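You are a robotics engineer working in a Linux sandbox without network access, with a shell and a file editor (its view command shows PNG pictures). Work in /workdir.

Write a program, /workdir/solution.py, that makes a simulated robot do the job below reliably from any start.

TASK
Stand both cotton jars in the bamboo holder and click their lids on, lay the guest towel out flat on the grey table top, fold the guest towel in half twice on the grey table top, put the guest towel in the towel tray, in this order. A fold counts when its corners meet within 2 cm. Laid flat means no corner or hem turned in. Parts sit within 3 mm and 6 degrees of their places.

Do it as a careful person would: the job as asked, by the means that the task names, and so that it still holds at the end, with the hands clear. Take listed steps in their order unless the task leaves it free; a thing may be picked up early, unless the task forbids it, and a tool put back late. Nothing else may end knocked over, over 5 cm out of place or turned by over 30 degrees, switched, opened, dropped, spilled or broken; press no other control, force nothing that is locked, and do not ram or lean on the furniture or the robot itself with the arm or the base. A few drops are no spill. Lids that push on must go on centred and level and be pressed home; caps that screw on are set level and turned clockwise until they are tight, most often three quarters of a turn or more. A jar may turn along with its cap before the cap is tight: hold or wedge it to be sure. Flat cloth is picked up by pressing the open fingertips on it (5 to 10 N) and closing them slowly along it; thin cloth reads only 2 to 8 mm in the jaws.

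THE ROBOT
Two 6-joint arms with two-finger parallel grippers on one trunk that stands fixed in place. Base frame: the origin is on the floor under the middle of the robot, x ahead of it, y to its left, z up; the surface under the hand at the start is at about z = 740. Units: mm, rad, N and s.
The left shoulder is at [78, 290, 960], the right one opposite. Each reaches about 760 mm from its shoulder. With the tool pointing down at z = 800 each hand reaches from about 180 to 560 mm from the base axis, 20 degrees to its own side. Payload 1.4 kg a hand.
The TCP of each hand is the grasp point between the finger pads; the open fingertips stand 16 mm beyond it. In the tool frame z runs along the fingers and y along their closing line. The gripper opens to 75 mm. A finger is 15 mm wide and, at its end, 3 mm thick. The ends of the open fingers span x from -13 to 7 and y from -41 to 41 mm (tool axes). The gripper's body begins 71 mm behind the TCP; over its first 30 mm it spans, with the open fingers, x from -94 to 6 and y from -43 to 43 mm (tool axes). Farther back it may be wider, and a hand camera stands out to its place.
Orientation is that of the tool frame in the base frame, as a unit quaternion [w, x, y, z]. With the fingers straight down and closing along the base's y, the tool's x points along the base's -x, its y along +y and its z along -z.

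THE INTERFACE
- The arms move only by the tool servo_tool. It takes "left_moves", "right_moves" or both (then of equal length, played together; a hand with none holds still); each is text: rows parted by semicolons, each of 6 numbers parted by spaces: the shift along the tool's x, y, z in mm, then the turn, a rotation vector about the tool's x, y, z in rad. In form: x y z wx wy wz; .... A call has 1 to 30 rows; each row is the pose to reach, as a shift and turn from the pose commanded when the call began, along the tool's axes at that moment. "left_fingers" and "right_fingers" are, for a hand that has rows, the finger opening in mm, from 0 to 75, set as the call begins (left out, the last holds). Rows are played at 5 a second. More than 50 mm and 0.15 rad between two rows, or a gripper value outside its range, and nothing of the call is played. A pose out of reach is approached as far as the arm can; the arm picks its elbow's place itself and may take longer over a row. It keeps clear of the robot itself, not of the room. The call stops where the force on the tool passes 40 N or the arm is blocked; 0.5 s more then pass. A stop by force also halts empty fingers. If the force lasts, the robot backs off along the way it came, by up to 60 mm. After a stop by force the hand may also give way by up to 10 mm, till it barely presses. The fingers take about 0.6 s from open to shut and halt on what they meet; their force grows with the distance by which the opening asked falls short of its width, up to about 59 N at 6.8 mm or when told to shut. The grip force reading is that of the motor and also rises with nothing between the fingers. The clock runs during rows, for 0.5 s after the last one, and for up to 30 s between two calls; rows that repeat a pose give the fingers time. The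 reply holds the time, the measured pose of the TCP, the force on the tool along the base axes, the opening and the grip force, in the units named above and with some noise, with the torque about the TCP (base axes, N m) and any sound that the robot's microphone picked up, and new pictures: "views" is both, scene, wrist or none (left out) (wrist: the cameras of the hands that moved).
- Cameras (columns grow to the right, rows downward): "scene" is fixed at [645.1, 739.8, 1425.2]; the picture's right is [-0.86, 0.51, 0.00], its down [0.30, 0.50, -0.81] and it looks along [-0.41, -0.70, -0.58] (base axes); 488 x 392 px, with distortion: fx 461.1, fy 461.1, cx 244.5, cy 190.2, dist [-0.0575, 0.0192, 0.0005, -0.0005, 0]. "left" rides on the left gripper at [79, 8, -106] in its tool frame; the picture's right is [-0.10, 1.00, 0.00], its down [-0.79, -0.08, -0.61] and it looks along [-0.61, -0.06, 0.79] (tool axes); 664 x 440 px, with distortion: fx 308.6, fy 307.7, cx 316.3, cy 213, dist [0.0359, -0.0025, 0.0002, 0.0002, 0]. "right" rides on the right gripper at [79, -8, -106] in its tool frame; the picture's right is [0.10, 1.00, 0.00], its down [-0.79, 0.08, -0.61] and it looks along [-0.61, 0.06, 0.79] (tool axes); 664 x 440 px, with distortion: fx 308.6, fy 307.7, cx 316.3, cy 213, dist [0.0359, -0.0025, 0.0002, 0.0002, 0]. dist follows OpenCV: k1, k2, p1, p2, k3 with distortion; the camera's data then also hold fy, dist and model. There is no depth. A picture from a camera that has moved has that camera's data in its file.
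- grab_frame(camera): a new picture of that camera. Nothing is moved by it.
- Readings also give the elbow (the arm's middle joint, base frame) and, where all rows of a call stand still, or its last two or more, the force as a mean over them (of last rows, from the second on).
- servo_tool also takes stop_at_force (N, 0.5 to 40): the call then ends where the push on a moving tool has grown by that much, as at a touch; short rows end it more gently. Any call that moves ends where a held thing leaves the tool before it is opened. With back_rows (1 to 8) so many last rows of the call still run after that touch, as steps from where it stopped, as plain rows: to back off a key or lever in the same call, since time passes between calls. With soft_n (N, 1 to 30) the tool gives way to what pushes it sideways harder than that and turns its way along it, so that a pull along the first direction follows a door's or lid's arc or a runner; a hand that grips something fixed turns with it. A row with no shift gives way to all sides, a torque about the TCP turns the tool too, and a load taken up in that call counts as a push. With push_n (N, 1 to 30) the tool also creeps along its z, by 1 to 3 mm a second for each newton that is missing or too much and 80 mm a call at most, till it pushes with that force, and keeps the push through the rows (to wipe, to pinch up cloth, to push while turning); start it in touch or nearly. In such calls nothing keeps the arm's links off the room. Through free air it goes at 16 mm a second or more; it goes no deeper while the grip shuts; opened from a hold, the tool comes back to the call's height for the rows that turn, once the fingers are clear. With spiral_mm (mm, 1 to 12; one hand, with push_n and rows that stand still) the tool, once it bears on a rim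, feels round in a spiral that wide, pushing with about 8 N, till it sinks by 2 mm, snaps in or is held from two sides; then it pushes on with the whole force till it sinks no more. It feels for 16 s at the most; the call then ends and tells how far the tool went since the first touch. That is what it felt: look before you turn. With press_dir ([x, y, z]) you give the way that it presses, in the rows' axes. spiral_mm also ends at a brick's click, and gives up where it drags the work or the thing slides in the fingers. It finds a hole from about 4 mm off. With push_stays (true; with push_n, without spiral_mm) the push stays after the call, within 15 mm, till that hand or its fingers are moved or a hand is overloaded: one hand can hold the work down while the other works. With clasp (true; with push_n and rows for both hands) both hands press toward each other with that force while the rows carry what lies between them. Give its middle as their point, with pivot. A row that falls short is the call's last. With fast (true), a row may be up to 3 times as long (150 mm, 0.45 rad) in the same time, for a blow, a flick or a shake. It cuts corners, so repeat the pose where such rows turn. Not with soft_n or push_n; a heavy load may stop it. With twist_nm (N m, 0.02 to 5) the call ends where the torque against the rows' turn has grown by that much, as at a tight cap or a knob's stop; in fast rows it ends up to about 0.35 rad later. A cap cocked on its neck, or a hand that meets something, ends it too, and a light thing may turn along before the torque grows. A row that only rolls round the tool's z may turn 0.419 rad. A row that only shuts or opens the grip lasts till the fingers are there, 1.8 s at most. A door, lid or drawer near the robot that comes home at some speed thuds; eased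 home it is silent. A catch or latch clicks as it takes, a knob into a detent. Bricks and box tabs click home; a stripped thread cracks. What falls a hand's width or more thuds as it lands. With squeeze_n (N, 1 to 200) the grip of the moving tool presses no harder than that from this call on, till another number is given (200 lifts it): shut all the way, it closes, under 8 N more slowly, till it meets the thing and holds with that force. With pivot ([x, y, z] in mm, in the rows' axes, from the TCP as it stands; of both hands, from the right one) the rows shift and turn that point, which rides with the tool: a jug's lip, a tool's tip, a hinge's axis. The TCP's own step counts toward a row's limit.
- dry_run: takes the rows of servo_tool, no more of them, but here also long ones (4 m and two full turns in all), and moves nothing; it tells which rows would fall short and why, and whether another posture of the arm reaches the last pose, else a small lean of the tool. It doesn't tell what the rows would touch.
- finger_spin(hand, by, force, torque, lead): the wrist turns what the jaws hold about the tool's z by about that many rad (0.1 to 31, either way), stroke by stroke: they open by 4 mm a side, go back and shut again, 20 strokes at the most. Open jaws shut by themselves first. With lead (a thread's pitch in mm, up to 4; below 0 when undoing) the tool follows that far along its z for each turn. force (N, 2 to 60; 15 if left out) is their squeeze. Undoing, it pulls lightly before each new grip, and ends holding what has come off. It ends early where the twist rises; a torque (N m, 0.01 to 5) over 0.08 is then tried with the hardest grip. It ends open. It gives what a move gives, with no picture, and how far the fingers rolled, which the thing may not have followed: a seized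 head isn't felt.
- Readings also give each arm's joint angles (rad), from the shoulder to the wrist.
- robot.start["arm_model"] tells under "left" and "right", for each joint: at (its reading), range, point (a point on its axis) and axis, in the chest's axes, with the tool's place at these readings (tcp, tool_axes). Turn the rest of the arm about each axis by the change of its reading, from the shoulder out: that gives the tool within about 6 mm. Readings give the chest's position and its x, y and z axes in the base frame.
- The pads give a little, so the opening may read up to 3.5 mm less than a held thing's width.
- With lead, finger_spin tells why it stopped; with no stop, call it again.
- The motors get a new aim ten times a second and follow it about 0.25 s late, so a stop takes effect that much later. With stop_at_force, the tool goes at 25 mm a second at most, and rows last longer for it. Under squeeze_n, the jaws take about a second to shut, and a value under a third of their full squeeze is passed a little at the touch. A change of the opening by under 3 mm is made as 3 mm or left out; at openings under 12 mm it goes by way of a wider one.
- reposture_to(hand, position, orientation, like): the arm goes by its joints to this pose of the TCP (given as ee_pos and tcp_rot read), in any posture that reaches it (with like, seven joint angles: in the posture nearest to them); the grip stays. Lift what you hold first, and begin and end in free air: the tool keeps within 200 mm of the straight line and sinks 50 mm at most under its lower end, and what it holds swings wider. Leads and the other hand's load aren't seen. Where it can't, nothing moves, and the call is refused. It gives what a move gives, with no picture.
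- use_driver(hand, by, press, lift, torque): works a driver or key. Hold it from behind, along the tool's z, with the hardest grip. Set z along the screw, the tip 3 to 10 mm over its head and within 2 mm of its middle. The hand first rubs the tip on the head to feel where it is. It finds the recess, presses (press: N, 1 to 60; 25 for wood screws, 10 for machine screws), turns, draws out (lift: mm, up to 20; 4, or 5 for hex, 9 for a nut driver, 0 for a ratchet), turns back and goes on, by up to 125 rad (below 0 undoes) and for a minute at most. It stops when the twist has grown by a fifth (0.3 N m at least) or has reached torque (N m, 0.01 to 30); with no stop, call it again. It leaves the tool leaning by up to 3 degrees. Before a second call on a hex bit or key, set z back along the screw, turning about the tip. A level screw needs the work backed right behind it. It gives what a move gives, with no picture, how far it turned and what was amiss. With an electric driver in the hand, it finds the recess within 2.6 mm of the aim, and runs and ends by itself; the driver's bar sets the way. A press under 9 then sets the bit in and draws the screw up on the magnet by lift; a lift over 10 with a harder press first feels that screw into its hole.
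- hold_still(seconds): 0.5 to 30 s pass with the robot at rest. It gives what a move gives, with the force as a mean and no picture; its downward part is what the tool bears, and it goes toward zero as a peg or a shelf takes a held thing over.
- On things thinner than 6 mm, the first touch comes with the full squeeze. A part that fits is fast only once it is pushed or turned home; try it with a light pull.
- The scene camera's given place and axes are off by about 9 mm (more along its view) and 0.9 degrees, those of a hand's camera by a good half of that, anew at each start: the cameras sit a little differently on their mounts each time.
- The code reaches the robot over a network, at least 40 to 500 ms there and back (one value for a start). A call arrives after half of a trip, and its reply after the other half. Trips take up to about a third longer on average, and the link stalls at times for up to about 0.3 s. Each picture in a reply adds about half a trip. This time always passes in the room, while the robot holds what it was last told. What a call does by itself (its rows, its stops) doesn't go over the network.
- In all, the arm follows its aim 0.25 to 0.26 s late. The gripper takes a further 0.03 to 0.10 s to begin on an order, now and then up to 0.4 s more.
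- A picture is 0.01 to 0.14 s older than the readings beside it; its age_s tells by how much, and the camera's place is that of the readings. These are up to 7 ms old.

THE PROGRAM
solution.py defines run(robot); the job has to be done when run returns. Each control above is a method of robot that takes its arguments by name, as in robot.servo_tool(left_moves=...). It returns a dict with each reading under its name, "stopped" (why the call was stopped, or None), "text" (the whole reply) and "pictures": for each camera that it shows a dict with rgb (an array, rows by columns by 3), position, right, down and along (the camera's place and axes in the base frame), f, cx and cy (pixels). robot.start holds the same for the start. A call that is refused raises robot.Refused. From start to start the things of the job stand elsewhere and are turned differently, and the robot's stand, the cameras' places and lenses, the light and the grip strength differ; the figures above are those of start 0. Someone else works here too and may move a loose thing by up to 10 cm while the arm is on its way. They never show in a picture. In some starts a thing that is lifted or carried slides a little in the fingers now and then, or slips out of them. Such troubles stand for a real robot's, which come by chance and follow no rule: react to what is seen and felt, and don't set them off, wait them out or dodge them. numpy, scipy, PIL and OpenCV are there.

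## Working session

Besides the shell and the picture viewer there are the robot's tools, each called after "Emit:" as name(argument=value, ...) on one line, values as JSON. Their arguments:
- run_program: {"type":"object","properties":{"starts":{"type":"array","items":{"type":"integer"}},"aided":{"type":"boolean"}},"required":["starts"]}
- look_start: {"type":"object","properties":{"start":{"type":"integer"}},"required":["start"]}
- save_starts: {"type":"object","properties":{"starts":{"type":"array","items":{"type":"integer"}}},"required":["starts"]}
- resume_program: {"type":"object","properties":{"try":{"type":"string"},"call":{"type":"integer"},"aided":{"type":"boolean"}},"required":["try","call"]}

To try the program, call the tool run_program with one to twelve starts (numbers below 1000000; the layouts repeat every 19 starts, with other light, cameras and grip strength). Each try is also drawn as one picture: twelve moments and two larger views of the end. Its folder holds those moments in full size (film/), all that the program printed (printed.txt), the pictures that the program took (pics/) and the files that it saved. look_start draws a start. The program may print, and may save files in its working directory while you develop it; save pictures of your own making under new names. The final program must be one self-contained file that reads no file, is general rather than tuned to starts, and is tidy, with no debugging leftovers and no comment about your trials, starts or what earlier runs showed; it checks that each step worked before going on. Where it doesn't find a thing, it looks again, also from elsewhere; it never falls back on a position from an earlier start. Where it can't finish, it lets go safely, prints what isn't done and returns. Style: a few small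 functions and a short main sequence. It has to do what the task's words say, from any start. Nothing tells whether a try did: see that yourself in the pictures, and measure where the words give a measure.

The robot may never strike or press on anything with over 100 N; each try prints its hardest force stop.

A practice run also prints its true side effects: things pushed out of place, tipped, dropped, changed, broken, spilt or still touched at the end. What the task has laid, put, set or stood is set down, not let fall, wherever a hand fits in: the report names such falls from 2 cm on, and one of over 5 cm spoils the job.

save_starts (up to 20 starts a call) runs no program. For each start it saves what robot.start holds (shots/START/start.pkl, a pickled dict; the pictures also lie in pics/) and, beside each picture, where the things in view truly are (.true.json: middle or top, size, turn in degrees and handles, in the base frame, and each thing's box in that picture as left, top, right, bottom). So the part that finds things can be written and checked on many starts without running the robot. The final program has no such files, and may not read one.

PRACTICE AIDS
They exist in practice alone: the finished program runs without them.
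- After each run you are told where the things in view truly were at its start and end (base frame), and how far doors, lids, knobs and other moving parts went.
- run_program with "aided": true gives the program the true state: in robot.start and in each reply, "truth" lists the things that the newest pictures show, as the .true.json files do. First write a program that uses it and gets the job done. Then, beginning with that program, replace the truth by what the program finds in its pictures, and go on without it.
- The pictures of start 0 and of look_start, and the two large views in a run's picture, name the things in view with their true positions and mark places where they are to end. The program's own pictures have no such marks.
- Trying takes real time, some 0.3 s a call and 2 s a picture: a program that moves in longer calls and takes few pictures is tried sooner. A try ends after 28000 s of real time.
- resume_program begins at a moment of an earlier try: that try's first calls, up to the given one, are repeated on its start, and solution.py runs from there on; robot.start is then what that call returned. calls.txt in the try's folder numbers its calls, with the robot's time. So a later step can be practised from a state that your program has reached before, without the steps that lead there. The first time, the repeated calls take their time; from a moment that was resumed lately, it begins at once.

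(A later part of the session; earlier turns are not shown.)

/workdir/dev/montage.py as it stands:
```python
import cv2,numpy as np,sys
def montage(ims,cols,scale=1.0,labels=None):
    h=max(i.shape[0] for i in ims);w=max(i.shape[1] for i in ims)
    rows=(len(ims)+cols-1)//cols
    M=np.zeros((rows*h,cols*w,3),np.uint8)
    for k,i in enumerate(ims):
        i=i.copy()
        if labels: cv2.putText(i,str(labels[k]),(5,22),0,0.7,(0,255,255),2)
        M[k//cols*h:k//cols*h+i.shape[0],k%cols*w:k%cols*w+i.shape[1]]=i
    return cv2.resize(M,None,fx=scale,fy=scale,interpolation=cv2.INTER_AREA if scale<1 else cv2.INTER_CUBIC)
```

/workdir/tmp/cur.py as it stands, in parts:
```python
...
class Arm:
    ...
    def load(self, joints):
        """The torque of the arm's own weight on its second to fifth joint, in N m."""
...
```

```bash
cd /workdir; cat src/p3_*.py
```

```text
# ---------------------------------------------------------------- pictures

# A finger's outline as the hand camera sees it, with the jaws wide open (tool frame).
FINGER = np.array([[6.3, 60, -48.8], [6, 45.1, -12.1], [5.8, 40.2, 16], [4.6, 37.9, 16],
                   [-5.1, 37.6, 15.2], [-17.5, 37.6, 1.4], [-45, 39.3, -30]])


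class View:
    """A hand camera's picture, with the reading of its arm."""

    def __init__(self, arm, picture, beside):
        self.arm, self.picture, self.beside = arm, picture, beside
        self.joints, self.opening = arm.joints, arm.opening

    @property
    def camera(self):
        return self.arm.truly(self.joints) @ self.arm.mount

    def pixels(self, points):
        """Where points given in the camera's frame show in the picture."""
        lens = self.picture
        x, y = np.moveaxis(points[..., :2] / np.maximum(points[..., 2:], 1.0), -1, 0)
        r2 = np.minimum(x * x + y * y, 3.0)
        gain = 1 + float(lens["dist"][0]) * r2 + float(lens["dist"][1]) * r2 * r2
        return np.stack([lens["f"] * x * gain + lens["cx"], lens["fy"] * y * gain + lens["cy"]], -1)

    @cached_property
    def layers(self):
        """Brightness and colour differences, with the table as white."""
        rgb = cv2.GaussianBlur(self.picture["rgb"].astype(np.float32), (0, 0), 0.7) / self.arm.white
        red, green, blue = cv2.split(rgb)
        light = (red + green + blue) / 3
        return {"light": light, "dark": -light, "either": light, "brown": red - blue, "green": 2 * (green - red),
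                "tint": cv2.GaussianBlur(2 * (green - red) / (light + 0.05), (0, 0), 1.0)}

    def coloured(self, name):
        light = self.layers["light"] + 0.05
        brown, green = self.layers["brown"] / light, self.layers["green"] / light
        if name == "bamboo":
            return (brown > 0.33) & (-green < 1.04 * brown) & (-green > 0.6 * brown)
        if name == "walnut":
            return (brown > 0.33) & (-green > 1.04 * brown)
        if name == "sage":
            return (green > 0.17) & (green < 0.58) & (brown > -0.36 * green) & (brown < 0)
        if name == "teal":
            return (green > 0.5) & (brown < -0.38 * green) & (brown > -0.9 * green)
        return (light > 0.6) & (abs(brown) < 0.07) & (abs(green) < 0.08)

    @cached_property
    def clear(self):
        """The pixels that neither this hand nor the other arm covers."""
        covered = np.zeros(self.picture["rgb"].shape[:2], np.uint8)
        to_camera = inverse(self.arm.mount)
        finger = np.vstack([FINGER, [[-45, 39, -70], [6, 62, -75]]]) - [0, (75 - self.opening) / 2, 0]
        for side in (1, -1):
            cv2.fillPoly(covered, [self.pixels(carry(to_camera, finger * [1, side, 1])).astype(np.int32)], 1)
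        covered[int(self.pixels(carry(to_camera, [6, 0, -60]))[1]) - 15:] = 1
        for point in carry(inverse(self.camera), self.beside):
            if point[2] > 60 and length(point[:2]) < 1.7 * point[2]:
                radius = 60 * self.picture["f"] * length(point) / point[2] ** 2
                cv2.circle(covered, self.pixels(point).astype(int).tolist(), int(radius), 1, -1)
        clear = cv2.dilate(covered, np.ones((11, 11), np.uint8)) == 0
        clear[:2] = clear[:, :2] = clear[:, -2:] = False
        return clear

    def without(self, things):
        """This view with the pixels left out that some things cover."""
        covered = np.zeros(self.clear.shape, np.uint8)
        for thing in things:
            near = carry(inverse(self.camera) @ thing.pose, drum(JAR_RADIUS + 2, (0, KINDS[thing.kind].height)))
            if near[:, 2].min() > 30:
                cv2.fillConvexPoly(covered, cv2.convexHull(self.pixels(near).astype(np.int32)), 1)
        view = copy.copy(self)
        view.layers, view.clear = self.layers, self.clear & (covered == 0)
        return view

    def from_above(self, image, grid, z):
        """An image of this view laid on a level plane, and how well each cell is seen (0: not at all)."""
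        camera = self.camera.astype(np.float32)
        rays = np.dstack([grid.places, np.full(grid.places.shape[:2], z, np.float32)]) - camera[:3, 3]
        points = rays @ camera[:3, :3]
        where = self.pixels(points).astype(np.float32)
        distance = length(rays)
        seen = cv2.remap(self.clear.astype(np.uint8), where, None, cv2.INTER_NEAREST) > 0
        seen &= (points[..., 2] > 30) & (-rays[..., 2] > 0.4 * distance)
        sharpness = -rays[..., 2] * 400 / distance**2
        return cv2.remap(image.astype(np.float32), where, None, cv2.INTER_LINEAR), seen * sharpness


class Grid:
    """Square cells on the table; rows run along y and columns along x."""

    def __init__(self, centre, reach, cell):
        steps = np.arange(-int(reach / cell), int(reach / cell) + 1) * cell
        self.cell = cell
        self.places = (np.dstack(np.meshgrid(steps, steps)) + np.asarray(centre)[:2]).astype(np.float32)

    def index(self, places):
        return (np.asarray(places)[..., :2] - self.places[0, 0]) / self.cell

    def read(self, image, places):
        return sample(image, self.index(places))


def sample(image, where):
    return map_coordinates(image, [where[..., 1], where[..., 0]], float, order=1)


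def table_white(pictures):
    """The colour that the table has for one camera."""
    rgb = np.vstack([p["rgb"][:170:4, ::4].reshape(-1, 3) for p in pictures]).astype(np.float32)
    light = rgb.mean(1, keepdims=True) + 1
    bright = light[:, 0] > np.percentile(light, 85)
    tint = np.median((rgb / light)[bright], 0)
    alike = (abs(rgb / light - tint).max(1) < 0.025) & (light[:, 0] > 0.7 * light[bright].min())
    return tint * np.median(light[alike])


# ---------------------------------------------------------------- shapes, and fitting them to pictures

def ring(radius, z, x=0.0):
    angles = np.linspace(0, 2 * np.pi, 48, endpoint=False)
    return np.c_[x + radius * np.cos(angles), radius * np.sin(angles), np.full(48, z)]


def slab(long, wide, heights):
    return np.array(list(itertools.product((-long / 2, long / 2), (-wide / 2, wide / 2), heights)))


def drum(radius, heights):
    return np.vstack([ring(radius, z) for z in heights])


JAR_RADIUS, JAR_HEIGHT = 24.5, 70.0
LID_PLUG, LID_TOP, KNOB_TOP = 6.0, 12.6, 28.0
POCKET_SPACING, POCKET_FLOOR, HOLDER_TOP = 43.0, 8.0, 20.0
JARS = ("green jar", "white jar")

# size: the footprint (one number: round). spot: a colour, its height, the cell to search with, and the
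# bands, by distance from the footprint's edge, that have the colour and that lack it. outlines: convex
# bodies, each with the layer that is higher inside it and the pixels by which blur makes it look wider.
Kind = namedtuple("Kind", "size height spot outlines")
KINDS = {
    "holder": Kind((160, 72), HOLDER_TOP, ("bamboo", 10, 5, (-40, -3), (12, 20)),
                   [(slab(160.4, 72.1, (0.6, HOLDER_TOP)), "brown", -0.26)]
                   + [(ring(25.9, 19.8, x), "dark", -0.12) for x in (-POCKET_SPACING, POCKET_SPACING)]),
    "tray": Kind((230, 290), 25, ("walnut", 12, 10, (-50, -6), (14, 34)),
                 [(slab(227, 287.4, (4.8, 26.9)), "brown", -0.26)]),
    "table": Kind((1400, 700), 0, ("grey", 0, 16, (-90, -8), (8, 70)), [(slab(1400.7, 697, (-1.1,)), "light", 0.58)]),
    "lid": Kind((49,), KNOB_TOP, ("bamboo", 10, 2.5, (-25, -3), (6, 12)),
                [(drum(24.4, (LID_PLUG, LID_TOP)), "brown", -0.26)]),
    "green jar": Kind((49,), JAR_HEIGHT, ("sage", 69, 1.5, (-3, -0.5), (-25, -15)),
                      [(drum(24.3, (1.5, 70.4)), "tint", -0.14)]),
    "white jar": Kind((49,), JAR_HEIGHT, ("ridge", 69.8, 1.5, (-2.5, -0.5), (-7, -4.5)),
                      [(ring(22.4, 69.8), "dark", -0.7), (ring(23.8, 69.8), "light", 0.5),
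                       (drum(24.3, (1.5, 70.4)), "either", 0)]),
    "towel": Kind((240,), 60, None, []),
}


def outside(kind, places):
    """How far places, in a thing's own frame, lie outside its footprint."""
    size = np.array(KINDS[kind].size)
    if len(size) == 1:
        return length(places[..., :2]) - size[0] / 2
    beyond = abs(places[..., :2]) - size / 2
    return length(np.maximum(beyond, 0)) + np.minimum(beyond.max(-1), 0)


def evidence(views, colour, grid, z):
    """From -1 to 1: how surely each cell has a colour, over all views that see it; 0 where none does."""
    total, weight = 0.0, 1e-6
    for view in views:
        if colour == "ridge":
            light, seen = view.from_above(view.layers["light"], grid, z)
            vote = np.clip((light / (cv2.GaussianBlur(light, (0, 0), 2.5) + 0.05) - 0.96) / 0.04, -1, 1)
            vote *= 1 - view.from_above(view.coloured("bamboo"), grid, z)[0]
        else:
            vote, seen = view.from_above(np.where(view.coloured(colour), 1, -0.99), grid, z)
        total, weight = total + vote * seen**2, weight + seen**2
    return (total / weight).astype(np.float32)


def spot(views, kind, centre, reach, foot=TABLE, count=1):
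    """The likeliest rough poses of a kind of thing near a place, as (score, pose)."""
    size = KINDS[kind].size
    colour, z, cell, with_colour, without = KINDS[kind].spot
    span = length(size) / 2 + max(without[1], 2)
    grid, stencil = Grid(centre, reach + span, cell), Grid((0, 0), span, cell)
    votes = evidence(views, colour, grid, foot + z)
    yaws = np.arange(0, np.pi, 4 * cell / length(size)) if len(size) == 2 else [0.0]
    scores = []
    for yaw in yaws:
        away = outside(kind, stencil.places @ about_z(yaw)[:2, :2])
        within, around = ((away >= low) & (away <= high) for low, high in (with_colour, without))
        pattern = (within / within.sum() - around / around.sum()) / 2
        scores.append(cv2.filter2D(votes, -1, pattern.astype(np.float32), borderType=cv2.BORDER_CONSTANT))
    best = np.where(length(grid.places - np.asarray(centre)[:2]) <= reach, np.max(scores, 0), -1)
    found = []
    for _ in range(count):
        at = np.unravel_index(best.argmax(), best.shape)
        yaw = yaws[np.argmax([score[at] for score in scores])]
        found.append((best[at], frame(at_height(grid.places[at], foot), about_z(yaw))))
        best[length(grid.places - grid.places[at]) < 0.9 * min(size)] = -1
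    return found


def silhouette(seen, body):
    """Points, three pixels or so apart, on the outline of a convex body, and the outline's direction."""
    near = carry(seen, body)
    if near[:, 2].min() > 30:
        corners = body[cv2.convexHull((near[:, :2] / near[:, 2:]).astype(np.float32), returnPoints=False)[:, 0]]
    else:
        corners = body[cv2.convexHull(body[:, :2].astype(np.float32), clockwise=True, returnPoints=False)[:, 0]]
    return along(corners, np.roll(corners, -1, 0), max(length(near).min() / 100, length(np.ptp(body, axis=0)) / 150))


def along(starts, ends, spacing):
    counts = np.maximum(1, length(ends - starts) / spacing).astype(int)
    shares = np.concatenate([(np.arange(n) + 0.5) / n for n in counts])[:, None]
    starts, ends = np.repeat(starts, counts, 0), np.repeat(ends, counts, 0)
    return starts + shares * (ends - starts), unit(ends - starts)


def edge_offsets(view, seen, points, directions, layer, blur, reach):
    """For outline points: how they move in the picture with the thing's twist, how far off their
    edges are (nan: none), and which of them are in sight."""
    near = carry(seen, points)
    where = view.pixels(near)
    outward = -left_of(unit(view.pixels(near + 0.01 * directions @ seen[:3, :3].T) - where))
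    steps = np.arange(-reach - 1, reach + 1.1, 0.25)
    across = where[:, None] + steps[:, None] * outward[:, None]
    in_sight = (near[:, 2] > 30) & (sample(view.clear, across[:, ::8]).min(1) > 0.99)
    profile = sample(view.layers[layer], across)
    drop = profile[:, :-4] - profile[:, 4:]
    drop = abs(drop) if layer == "either" else drop
    best = drop.argmax(1)
    sharp = (drop.max(1) > 0.025) & (best > 0) & (best < drop.shape[1] - 1)
    depth = np.maximum(near[:, 2:], 30)
    pull = np.c_[outward, -(outward * near[:, :2] / depth).sum(1)] * view.picture["f"] / depth @ seen[:3, :3]
    return np.c_[pull, np.cross(points, pull)], np.where(sharp, steps[2:-2][best] - blur, np.nan), in_sight


Fit = namedtuple("Fit", "seen gain offset shown matched")
ON_TABLE = np.array([30, 30, 1.0, 0.005, 0.005, 0.3])
ROUGHLY = np.array([30, 30, 15, 0.03, 0.03, 0.3])


def fit_outlines(view, seen, trace, reach, spread):
    """Fit a thing's pose in the camera's frame to the edges along trace(pose).

    The fit tells what the edges say of a further twist (gain @ twist = offset, in units of their
    noise), the share of the outline that is in sight and the share of that with an edge on it.
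    """
    guess = seen
    for reach in np.maximum(2, reach * np.array([1, 0.7, 0.4, 0.2, 0.1, 0])):
        parts = [edge_offsets(view, seen, *part, np.round(reach)) for part in trace(seen)]
        gain, offset, in_sight = (np.concatenate(column) for column in zip(*parts))
        used = in_sight & np.isfinite(offset)
        if used.sum() < 12:
            return None
        gain, offset, twist = gain[used], offset[used], np.zeros(6)
        for tolerance in (reach, reach / 2, reach / 4):
            weight = np.sqrt(min(1, 20 / used.sum())) / 0.25 / np.hypot(1, (offset - gain @ twist) / tolerance) ** 2
            twist = np.linalg.lstsq(np.vstack([gain * weight[:, None], np.diag(1 / spread)]),
                                    np.r_[offset * weight, twist_of(inverse(seen) @ guess) / spread])[0]
        seen, offset = seen @ nudge(twist), offset - gain @ twist
    summary = np.linalg.qr(np.c_[gain, offset] * weight[:, None], "r")[:6]
    return Fit(seen, summary[:, :6], summary[:, 6], in_sight.mean(), (abs(offset) < 0.8).sum() / in_sight.sum())


def fit(view, kind, pose, reach, spread=ON_TABLE):
    """Fit a kind of thing to a view, from a rough pose; a jar in its pocket has its foot hidden."""
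    hidden = 11 if kind in JARS and abs(pose[2, 3] - TABLE - POCKET_FLOOR) < 4 else -np.inf

    def trace(seen):
        return [(*silhouette(seen, np.maximum(body, [-np.inf, -np.inf, hidden])), layer, blur)
                for body, layer, blur in KINDS[kind].outlines]

    return fit_outlines(view, inverse(view.camera) @ pose, trace, reach, spread)


def fit_mount(arm, pictures):
    """Find how the camera sits on its hand from the open fingers, which stand still in all pictures."""
    mean = dict(pictures[0], rgb=np.mean([p["rgb"] for p in pictures], 0))
    view = View(arm, mean, [])
    view.clear = np.ones(mean["rgb"].shape[:2], bool)
    built = CAMERA_MOUNT[arm.name]
    fingers = [carry(inverse(built), finger) for finger in (FINGER[::-1], FINGER * [1, -1, 1])]
    points, directions = along(np.vstack([f[:-1] for f in fingers]), np.vstack([f[1:] for f in fingers]), 1.5)
    shifts = np.array(list(itertools.product(np.arange(-16, 17.0), np.arange(-16, 17.0), np.arange(-15, 16.0, 3))))
    where = view.pixels(points[::3] + shifts[:, None])
    outward = -3 * left_of(unit(view.pixels(points + 0.01 * directions) - view.pixels(points)))[::3]
    contrast = sample(view.layers["dark"], where - outward) - sample(view.layers["dark"], where + outward)
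    first = frame(shifts[np.minimum(contrast, 0.4).mean(1).argmax()])
    found = fit_outlines(view, first, lambda _: [(points, directions, "dark", 0)], 6, np.r_[[4.0] * 3, [0.006] * 3])
    if found:
        arm.mount = built @ inverse(found.seen)
```

```bash
cd /workdir; ls runs | tail -22; ls runs/051_start14 runs/050_start14; cat runs/051_start14/dbg.txt | cut -c1-260; python3 - <<'E'
import pickle
L=pickle.load(open('runs/051_start14/log.pkl','rb'))
for n,k,r in L[::-1]:
    t=[t for t in r.get('truth') or [] if t['name']=='guest towel']
    if t: print(t[0]); break
E
```

```text
036_start17
036_start2
036_start4
036_start5
036_start6
036_start7
036_start9
037_start14
038_start14
039_start14
040_start14
041_start14
042_start14
043_start14
044_start14
045_start14
046_start14
047_start14
048_start14
049_start14
050_start14
051_start14
runs/050_start14:
calls.txt
dbg.txt
film
film.png
log.pkl
pics
printed.txt
snap_008_w49.png
snap_010_w36.png
snap_013_w23.png
snap_015_w0.png
snap_018_h.png
snap_021_t.png
snap_023_d.png
snap_028_e.png
solution.py
state.pkl

runs/051_start14:
calls.txt
dbg.txt
film
film.png
log.pkl
pics
printed.txt
snap_030_s.png
snap_033_s.png
snap_048_h.png
snap_051_d.png
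solution.py
state.pkl
top_018.png
top_038.png
top_054.png
[2] aim left [ 3. -0.] corner [274. 138.]
[2] aim right [3. 2.] corner [ 277. -275.]
[4]   pressed [2.8] [-3.6  1.3  4. ] [3.4] [-0.8  3.8 14.2]
[5]   step 0 [-0.7 -0.6  3.5] [-1.8  0.4  5.1] [-6.6 -2.5  4.6] [-4.   3.2 20.1]
[6] lifted left tilt 5 op 3.6 right tilt 5 op 2.5 [[296,134,768],[551,141,745],[567,-274,747],[295,-276,768]] 0.95 l[295,124,767] r[297,-263,766]
[7] stage [[282,137,905],[445,151,745],[471,-258,748],[278,-276,907]] 0.65 l[279,125,905] r[277,-264,904]
[8] again left [469.1 133.1] (array([-22.8,  14.2]), np.float64(1.8))
[8] again right [ 471.  -277.3] (array([ 5.6, 18.2]), np.float64(2.1))
[9] stage [[390,152,802],[446,151,745],[465,-257,748],[433,-252,805]] 0.51 l[389,141,801] r[434,-240,800]
[10] again left [446.3 147.2] (array([-0.2,  1.2]), np.float64(1.2))
[10] again right [ 476.6 -259.1] (array([-10.9,  -0.6]), np.float64(1.9))
[11] over [[420,155,757],[450,147,748],[470,-256,742],[456,-249,761]] 0.5 l[418,145,756] r[456,-237,755]
[13] released [[445,164,757],[449,150,746],[468,-257,743],[471,-245,762]] 0.52
[18] seen 3 views [[445,164,757],[449,150,746],[468,-257,743],[471,-245,762]] 0.52
[18] FOLD1 REL [[-22,421,17],[-18,407,6],[0,0,3],[3,12,22]] short pairs 15 12 long pairs 407 410 diag 422 396 open 0.52
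[18] box [[451.0, 169.0], [477.0, -268.0], [295.0, 160.0], [321.0, -278.0]] [438.4 156.2] fill 0.89
[21] aim right [-5.2  9.9] corner [ 481.9 -258.2]
[23]   pressed [2.4] [ 0.2 -0.5  4.3]
[24]   step 39 [ 0.1 -2.6  1.8] [-2.  -0.9  3.9]
[25]   step 26 [-0.3 -3.6  1.8] [-0.4 -0.4  5.4]
[26]   step 0 [-1.2 -1.9  2. ] [4.1 0.3 4.9]
[27] lifted right tilt 7 op 6.9 [[447,163,754],[449,149,746],[458,-248,764],[470,-233,776]] 0.5 r[411,-231,767]
[28] stage 4.6 [[459,39,751],[461,28,745],[455,-240,976],[464,-226,981]] 0.34 r[405,-233,971]
[30] again right [456.9  77.5] (array([  1.3, -39.9]), np.float64(3.3))
[31] stage 4.6 [[459,39,751],[461,28,745],[446,-40,829],[451,-26,838]] 0.27 r[394,-43,826]
[33] again right [458.1  37.6] None
[34] over 4.6 [[458,48,755],[461,37,743],[439,17,776],[443,34,780]] 0.27 r[388,10,766] tilt 0
[36] released [[459,48,747],[461,37,743],[443,29,765],[446,52,758]] 0.28
[38] seen 2 views [[459,48,747],[461,37,743],[443,29,765],[446,52,758]] 0.28
[38] FOLD2 REL [[-1,11,7],[0,0,3],[-18,-8,25],[-14,15,18]] short pairs 11 23 long pairs 20 14 diag 25 21 open 0.28
[38] box [[460.0, 50.0], [478.0, -167.0], [304.0, 37.0], [322.0, -179.0]] [217.2 156.5] fill 0.92
[41] aim right [2.5 2.2] corner [ 475.6 -164.6]
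[43]   pressed [1.3] [-2.4 -1.   7.2]
[44]   step 0 [-2.6 -2.2 -0.3] [-1.  -3.6  6.5]
[45] lifted right tilt 11 op 11.1 [[459,48,747],[461,37,743],[444,28,764],[446,51,758]] 0.25 r[399,-132,772]
[46] hanging 8.2 [[497,-88,804],[491,-100,796],[495,-82,856],[481,-78,803]] 0.09 r[399,-96,988]
[49] down 8.0 [[494,-557,753],[483,-555,749],[461,-551,762],[505,-529,751]] 0.25 r[312,-472,762]
[52] released [[504,-558,753],[494,-556,749],[471,-552,762],[516,-529,751]] 0.27
[54] seen 2 views [[504,-558,753],[494,-556,749],[471,-552,762],[516,-529,751]] 0.27
[54] box [[307.0, -386.0], [522.0, -406.0], [292.0, -545.0], [508.0, -564.0]] [216.3 159. ] fill 0.91
[54] TRAY REL [[10,-2,13],[0,0,9],[-23,4,22],[22,26,11]] short pairs 10 50 long pairs 23 30 diag 34 34 open 0.27 outside -5
{'name': 'guest towel', 'centre': [409.0, -478.0, 757.0], 'corners': [[510.0, -407.0, 770.0], [313.0, -398.0, 753.0], [300.0, -532.0, 754.0], [510.0, -561.0, 753.0]], 'top_z': 783.0, 'own_corners': [[510.0, -561.0, 753.0], [500.0, -559.0, 749.0], [477.0, -555.0, 762.0], [522.0, -533.0, 751.0]], 'lies_open': 0.27}
```

```bash
cd /workdir; cat dev/lg.py | head -50; ls runs/051_start14/pics | head -40; python3 dev/lg.py 2 1 '051_start14=i in (8,10,30,33)'
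```

```text
import pickle,glob,os,cv2,numpy as np,sys
sys.path.insert(0,'/workdir/dev')
from montage import montage
def link(folder):
    """names the picture files in a log"""
    f=folder+'/log.pkl';L=pickle.load(open(f,'rb'));todo=[p for _,_,r in L for p in (r.get('pictures') or {}).values() if 'file' not in p]
    if todo:
        S={int(cv2.imread(g)[::7,::7].sum()):os.path.basename(g) for g in glob.glob(folder+'/pics/*.png')}
        for p in todo: p['file']=S.get(p['sum'])
        pickle.dump(L,open(f,'wb'))
    return L
def rgb(folder,p): return cv2.imread(folder+'/pics/'+p['file'])[...,::-1].copy()
if __name__=='__main__':
    cols=int(sys.argv[1]);sc=float(sys.argv[2]);ims=[];lab=[]
    for a in sys.argv[3:]:
        run,idx=a.split('=',1);F='/workdir/runs/'+run;L=link(F)
        P=[(i,c,p) for i,(_,_,r) in enumerate(L) for c,p in (r.get('pictures') or {}).items()]
        for i,c,p in P:
            if eval(idx or '1'): ims.append(rgb(F,p)[...,::-1]);lab.append('%s:%d%s'%(run.split('start')[-1],i,c[0]))
    cv2.imwrite('/workdir/tmp/v.png',montage(ims,cols,sc,lab))
199_left.json
199_left.png
201_left.json
201_left.png
201_right.json
201_right.png
207_left.json
207_left.png
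207_right.json
207_right.png
210_left.json
210_left.png
210_right.json
210_right.png
215_left.json
215_left.png
215_right.json
215_right.png
218_left.json
218_left.png
222_right.json
222_right.png
230_right.json
230_right.png
231_right.json
231_right.png
233_right.json
233_right.png
234_right.json
234_right.png
240_left.json
240_left.png
240_right.json
240_right.png
243_right.json
243_right.png
250_right.json
250_right.png
253_right.json
253_right.png
```

View /workdir/tmp/v.png

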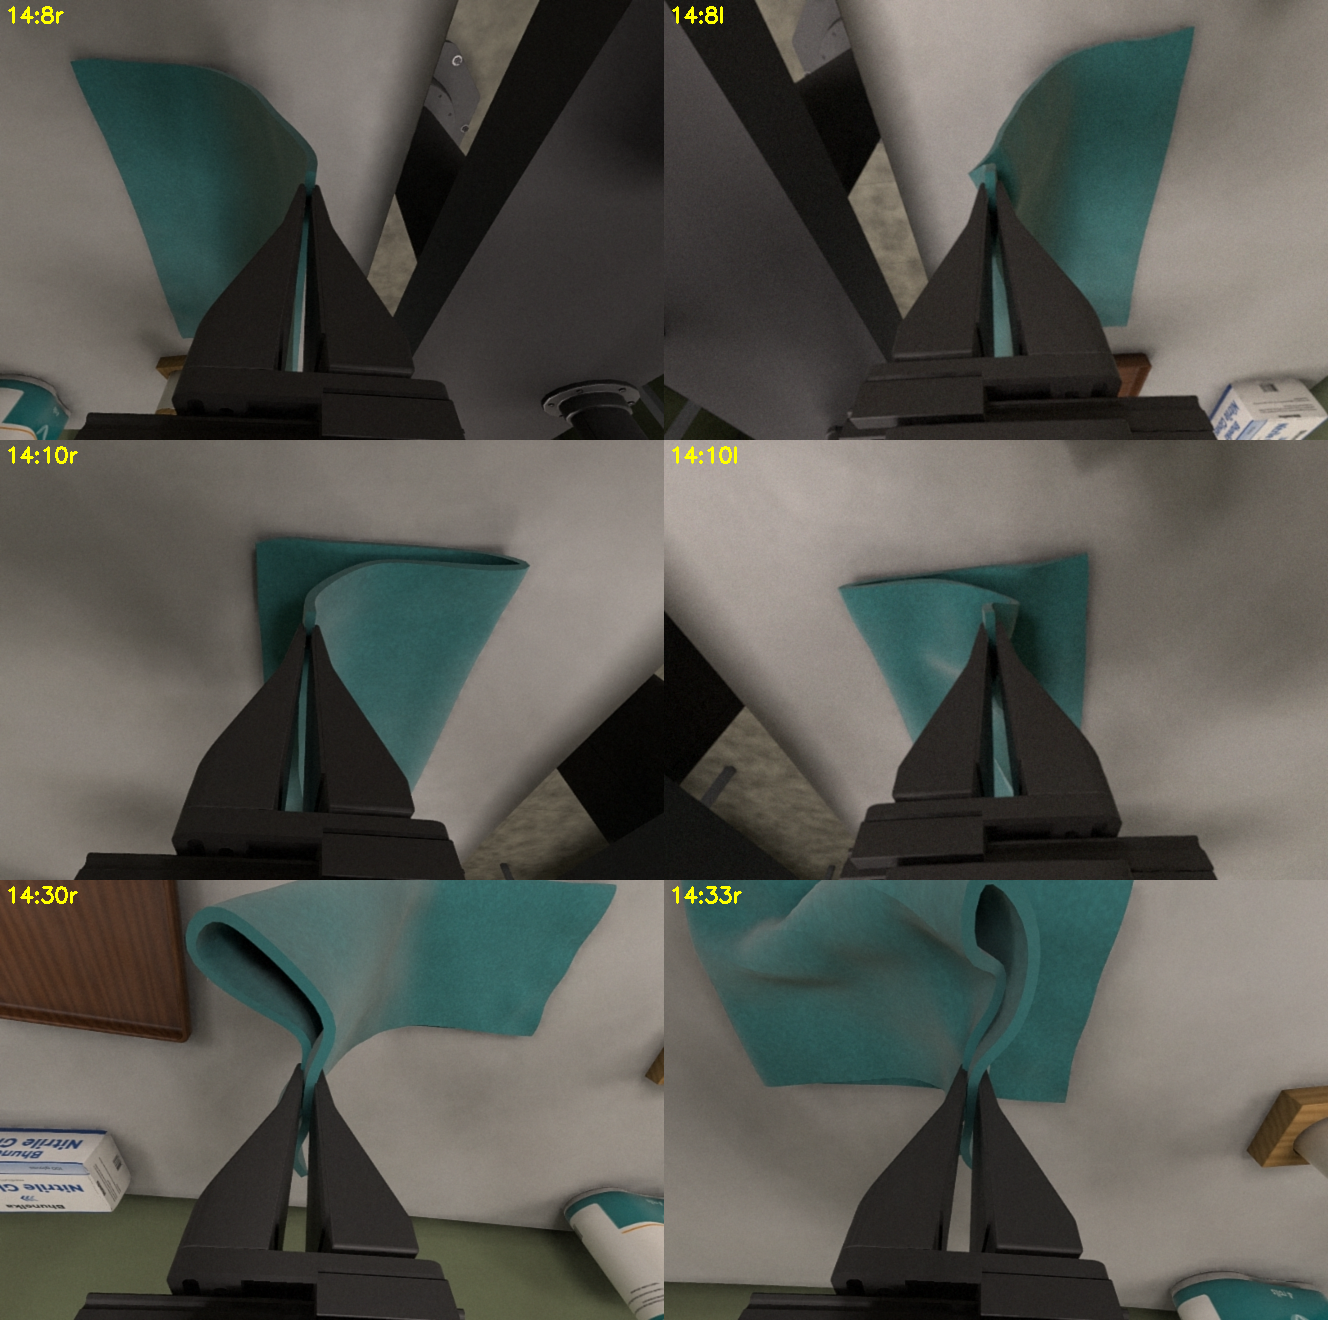

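```bash
cd /workdir; for r in 037 038 039 040 041 042 043 044 045 046 047; do echo "== $r"; grep -h "FOLD\|TRAY\|lifted\|stage [0-9]\|over [0-9]" runs/${r}_start14/dbg.txt | cut -c1-200; done; grep -h "FOLD\|TRAY" runs/03[3-6]_start*/dbg.txt | cut -c1-200
```

```text
== 037
[11] lifted left tilt 5 op 2.5 right tilt 5 op 2.5 [[293,141,764],[565,137,745],[567,-275,748],[292,-276,765]] 0.98 l[292,126,762] r[294,-262,764]
[31] lifted left tilt 5 op 2.5 right tilt 5 op 3.6 [[590,130,743],[320,144,768],[300,-267,761],[555,-285,751]] 0.93 l[318,128,762] r[302,-259,763]
[51] lifted left tilt 5 op 3.6 right tilt 5 op 2.5 [[297,119,761],[551,140,746],[591,-274,748],[319,-287,772]] 0.94 l[296,108,762] r[321,-272,764]
[68] lifted left tilt 5 op 3.1 right tilt 5 op 3.6 [[585,141,743],[311,141,761],[298,-258,760],[556,-276,749]] 0.93 l[321,125,761] r[300,-251,762]
[83] lifted left tilt 5 op 4.6 right tilt 5 op 3.8 [[332,127,758],[570,142,755],[584,-269,748],[340,-268,746]] 0.86 l[331,124,760] r[340,-251,760]
[100] lifted left tilt 5 op 2.5 right tilt 5 op 3.4 [[629,124,745],[356,134,771],[350,-273,757],[599,-286,754]] 0.93 l[356,122,761] r[351,-264,760]
[118] lifted left tilt 5 op 2.5 right tilt 5 op 2.9 [[292,124,761],[566,135,750],[591,-273,752],[326,-275,756]] 0.96 l[291,108,761] r[330,-280,761]
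[138] lifted left tilt 5 op 2.5 right tilt 5 op 2.5 [[565,137,743],[290,130,772],[298,-282,761],[569,-271,754]] 0.94 l[290,117,762] r[300,-270,762]
== 038
[14] lifted left tilt 5 op 2.5 right tilt 5 op 2.5 [[289,142,763],[566,136,745],[568,-275,749],[291,-275,763]] 0.98 l[288,127,762] r[293,-262,762]
== 039
[8] lifted left tilt 5 op 2.5 right tilt 5 op 2.5 [[290,142,764],[563,139,745],[568,-275,749],[292,-277,765]] 0.98 l[289,126,763] r[293,-264,764]
[17] FOLD1 REL [[6,-1,16],[0,0,3],[2,-408,5],[1,-407,19]] short pairs 6 1 long pairs 408 406 diag 407 407 open 0.51
[25] lifted right tilt 34 op 4.2 [[480,124,753],[474,125,743],[465,-267,755],[465,-258,782]] 0.49 r[444,-252,762]
[28] over 4.2 [[480,125,753],[474,126,743],[456,91,775],[455,98,789]] 0.26 r[431,98,764]
[32] FOLD2 REL [[6,-1,9],[0,0,3],[-15,-16,29],[-13,11,13]] short pairs 6 27 long pairs 22 22 diag 26 17 open 0.26
[40] lifted right tilt 14 op 12.4 [[481,127,749],[474,128,743],[461,111,766],[464,136,754]] 0.25 r[413,-45,760]
[48] TRAY REL [[6,-8,15],[0,0,9],[-21,-7,26],[31,9,12]] short pairs 10 54 long pairs 22 30 diag 27 32 open 0.21
== 040
[6] lifted left tilt 5 op 2.5 right tilt 5 op 2.5 [[291,130,772],[560,140,745],[565,-276,747],[290,-274,763]] 0.98 l[291,126,763] r[292,-262,762]
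[13] FOLD1 REL [[9,-16,10],[0,0,3],[20,-410,7],[15,-418,18]] short pairs 18 9 long pairs 410 402 diag 394 418 open 0.52
[20] lifted left tilt 16 op 4.2 [[467,119,775],[456,135,764],[483,-265,747],[478,-273,757]] 0.5 l[402,116,763]
[21] stage 4.2 [[474,81,977],[469,89,976],[478,-181,747],[471,-189,757]] 0.35 l[406,90,968]
[23] stage 4.2 [[475,-59,833],[468,-54,836],[478,-181,747],[472,-189,757]] 0.31 l[407,-61,825]
[25] over 4.2 [[473,-123,775],[467,-116,784],[477,-187,747],[471,-194,757]] 0.29 l[407,-112,765] tilt 12
[27] FOLD2 REL [[1,55,15],[-3,62,22],[0,0,7],[-6,-7,17]] short pairs 8 9 long pairs 62 62 diag 55 69 open 0.30
== 041
[6] lifted left tilt 5 op 2.5 right tilt 5 op 2.5 [[293,142,765],[566,136,745],[566,-276,747],[289,-274,761]] 0.98 l[292,127,763] r[291,-262,761]
[13] FOLD1 REL [[8,-15,14],[0,0,4],[15,-410,8],[10,-418,15]] short pairs 17 9 long pairs 410 403 diag 395 418 open 0.50
[20] lifted left tilt 16 op 25.4 [[476,126,754],[466,140,750],[484,-272,748],[478,-280,755]] 0.5 l[401,113,763]
== 042
[6] lifted left tilt 5 op 2.5 right tilt 5 op 2.5 [[291,132,771],[559,140,745],[566,-276,747],[289,-274,763]] 0.98 l[290,126,764] r[291,-261,762]
[13] FOLD1 REL [[9,-15,10],[0,0,3],[20,-409,7],[15,-418,17]] short pairs 17 10 long pairs 409 403 diag 394 418 open 0.53
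[20] lifted left tilt 13 op 4.6 [[460,122,787],[444,141,751],[480,-264,747],[475,-273,756]] 0.5 l[398,116,764]
[21] stage 4.6 [[470,87,997],[449,124,962],[482,-169,747],[475,-176,756]] 0.33 l[407,90,968]
[23] stage 4.6 [[471,-89,856],[447,-62,817],[482,-170,747],[475,-176,756]] 0.27 l[409,-100,825]
[26] over 4.8 [[472,-145,801],[455,-120,773],[483,-187,747],[476,-193,757]] 0.26 l[412,-156,764] tilt 23
[28] FOLD2 REL [[0,-11,15],[-11,-7,23],[0,0,3],[-6,-7,9]] short pairs 12 9 long pairs 13 7 diag 11 5 open 0.27
[37] lifted right tilt 14 op 8.2 [[480,-159,779],[457,-160,809],[488,-180,747],[464,-170,757]] 0.26 r[432,-149,765]
[44] TRAY REL [[-133,-135,11],[-138,-115,26],[0,0,9],[-126,-130,9]] short pairs 21 181 long pairs 180 9 diag 190 19 open 0.25
== 043
[17] lifted 12.8 [[475,-163,803],[465,-160,820],[472,-155,778],[473,-148,778]] 0.24 r[444,-139,776]
[27] TRAY REL [[3,0,35],[7,10,41],[0,0,26],[4,13,29]] short pairs 11 14 long pairs 12 13 diag 3 4 open 0.24
== 044
[9] lifted left tilt 5 op 3.6 right tilt 5 op 2.5 [[293,137,765],[545,143,745],[555,-273,747],[292,-273,765]] 0.94 l[291,125,764] r[294,-262,764]
[18] FOLD1 REL [[-2,-4,20],[0,0,5],[25,-412,7],[24,-416,16]] short pairs 4 4 long pairs 413 413 diag 409 417 open 0.52
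[28] lifted left tilt 8 op 4.8 [[442,147,782],[428,154,765],[471,-246,747],[469,-248,756]] 0.49 l[384,128,767]
[29] stage 4.6 [[445,129,989],[435,142,977],[465,-133,747],[464,-135,756]] 0.35 l[384,125,969]
[31] stage 4.6 [[450,-48,847],[440,-45,843],[465,-133,747],[464,-135,756]] 0.28 l[389,-58,824]
[33] over 4.6 [[457,-103,791],[445,-100,791],[467,-142,747],[465,-145,756]] 0.27 l[396,-114,764] tilt 12
[37] FOLD2 REL [[-1,-5,19],[-6,15,23],[0,0,5],[0,-3,13]] short pairs 21 3 long pairs 16 2 diag 5 19 open 0.27
== 045
[10] lifted left tilt 5 op 3.6 right tilt 5 op 2.5 [[291,134,773],[552,140,745],[556,-276,747],[291,-273,764]] 0.94 l[292,125,765] r[294,-262,763]
[19] FOLD1 REL [[0,-4,13],[0,0,5],[40,-409,8],[37,-416,17]] short pairs 4 8 long pairs 411 414 diag 407 418 open 0.51
[29] lifted left tilt 8 op 4.2 [[435,147,762],[417,148,752],[476,-253,748],[473,-259,757]] 0.5 l[374,120,768]
[30] stage 4.2 [[449,139,976],[426,152,966],[465,-134,748],[461,-140,757]] 0.35 l[377,122,969]
[32] stage 4.2 [[458,-52,832],[442,-47,819],[465,-134,748],[461,-140,757]] 0.28 l[383,-65,823]
[34] over 4.2 [[472,-125,784],[458,-120,771],[474,-143,744],[471,-148,755]] 0.27 l[397,-122,765] tilt 12
[38] FOLD2 REL [[2,-6,17],[-13,16,23],[0,0,4],[-2,-6,11]] short pairs 27 6 long pairs 21 4 diag 6 25 open 0.27
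[50] lifted right tilt 12 op 10.9 [[461,-123,801],[453,-110,793],[457,-115,763],[463,-108,771]] 0.24 r[426,-103,771]
[63] TRAY REL [[-7,-5,24],[7,4,51],[19,10,14],[0,0,9]] short pairs 17 21 long pairs 13 9 diag 30 8 open 0.22 outside -37
== 046
[12] lifted right tilt 12 op 11.1 [[476,-161,776],[470,-156,796],[473,-156,764],[470,-158,770]] 0.23 r[423,-135,776]
[20] TRAY REL [[11,4,12],[-4,-2,21],[-145,-36,13],[0,0,9]] short pairs 16 149 long pairs 145 12 diag 161 4 open 0.26
== 047
[11] lifted right tilt 12 op 9.2 [[492,-190,754],[484,-185,762],[492,-179,743],[487,-187,749]] 0.24 r[391,-95,772]
[24] TRAY REL [[-5,38,16],[0,0,9],[0,32,10],[6,56,13]] short pairs 38 25 long pairs 32 21 diag 8 56 open 0.22
```

```bash
cd /workdir; cat runs/050_start14/dbg.txt | cut -c1-220; python3 - <<'E'
import cv2,numpy as np,sys
sys.path.insert(0,'dev')
from montage import montage
ims=[cv2.imread('runs/050_start14/snap_028_e.png'),cv2.imread('runs/051_start14/pics/240_left.png'),cv2.imread('runs/051_start14/pics/240_right.png'),cv2.imread('runs/051_start14/pics/243_right.png')]
cv2.imwrite('tmp/v.png',montage(ims,2,1.2,['a','b','c','d']))
E
```

```text
[0] variant {'x': 75, 'bite': (45, [62, 49, 36, 23, 0], 0.5), 'way': [(125, 250), (120, 195), (45, 140), (-30, 60), (-75, 22)]}
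[3] aim right [-42.6  -1.5] corner [528.6  21.5]
[5]   pressed [0.1] [4.7 4.8 9.2]
[6]   step 49 [-0.6 -0.4 -0.5] [-4.7 -4.2  8.4]
[8]   step 36 [-0.   1.4 -0.6] [-5.3 -3.9  8.3]
[10] JAM 3 stopped in row 3 (right hand): the held thing left the tool; the comma
[11]   step 23 [-5.2 -5.9 -1.1] [ 1.4  3.4 10. ]
[13]   step 0 [-9.1 -9.9 -1.9] [0.9 1.1 7.3]
[15] lifted right tilt 21 op 9.2 [[490,-192,754],[480,-187,762],[489,-182,743],[484,-189,749]] 0.23 r[440,-32,768]
[16] hanging 9.2 [[461,-75,813],[457,-86,827],[470,-57,816],[463,-69,811]] 0.08 r[411,-61,988]
[21] down 9.2 [[283,-527,759],[287,-525,769],[302,-535,749],[290,-525,754]] 0.23 r[451,-475,763]
[24] released [[268,-520,759],[272,-518,769],[287,-529,749],[275,-519,754]] 0.26
[24] TRAY REL [[-18,9,19],[-14,11,29],[0,0,9],[-11,10,14]] short pairs 4 15 long pairs 18 7 diag 20 3 open 0.26
```

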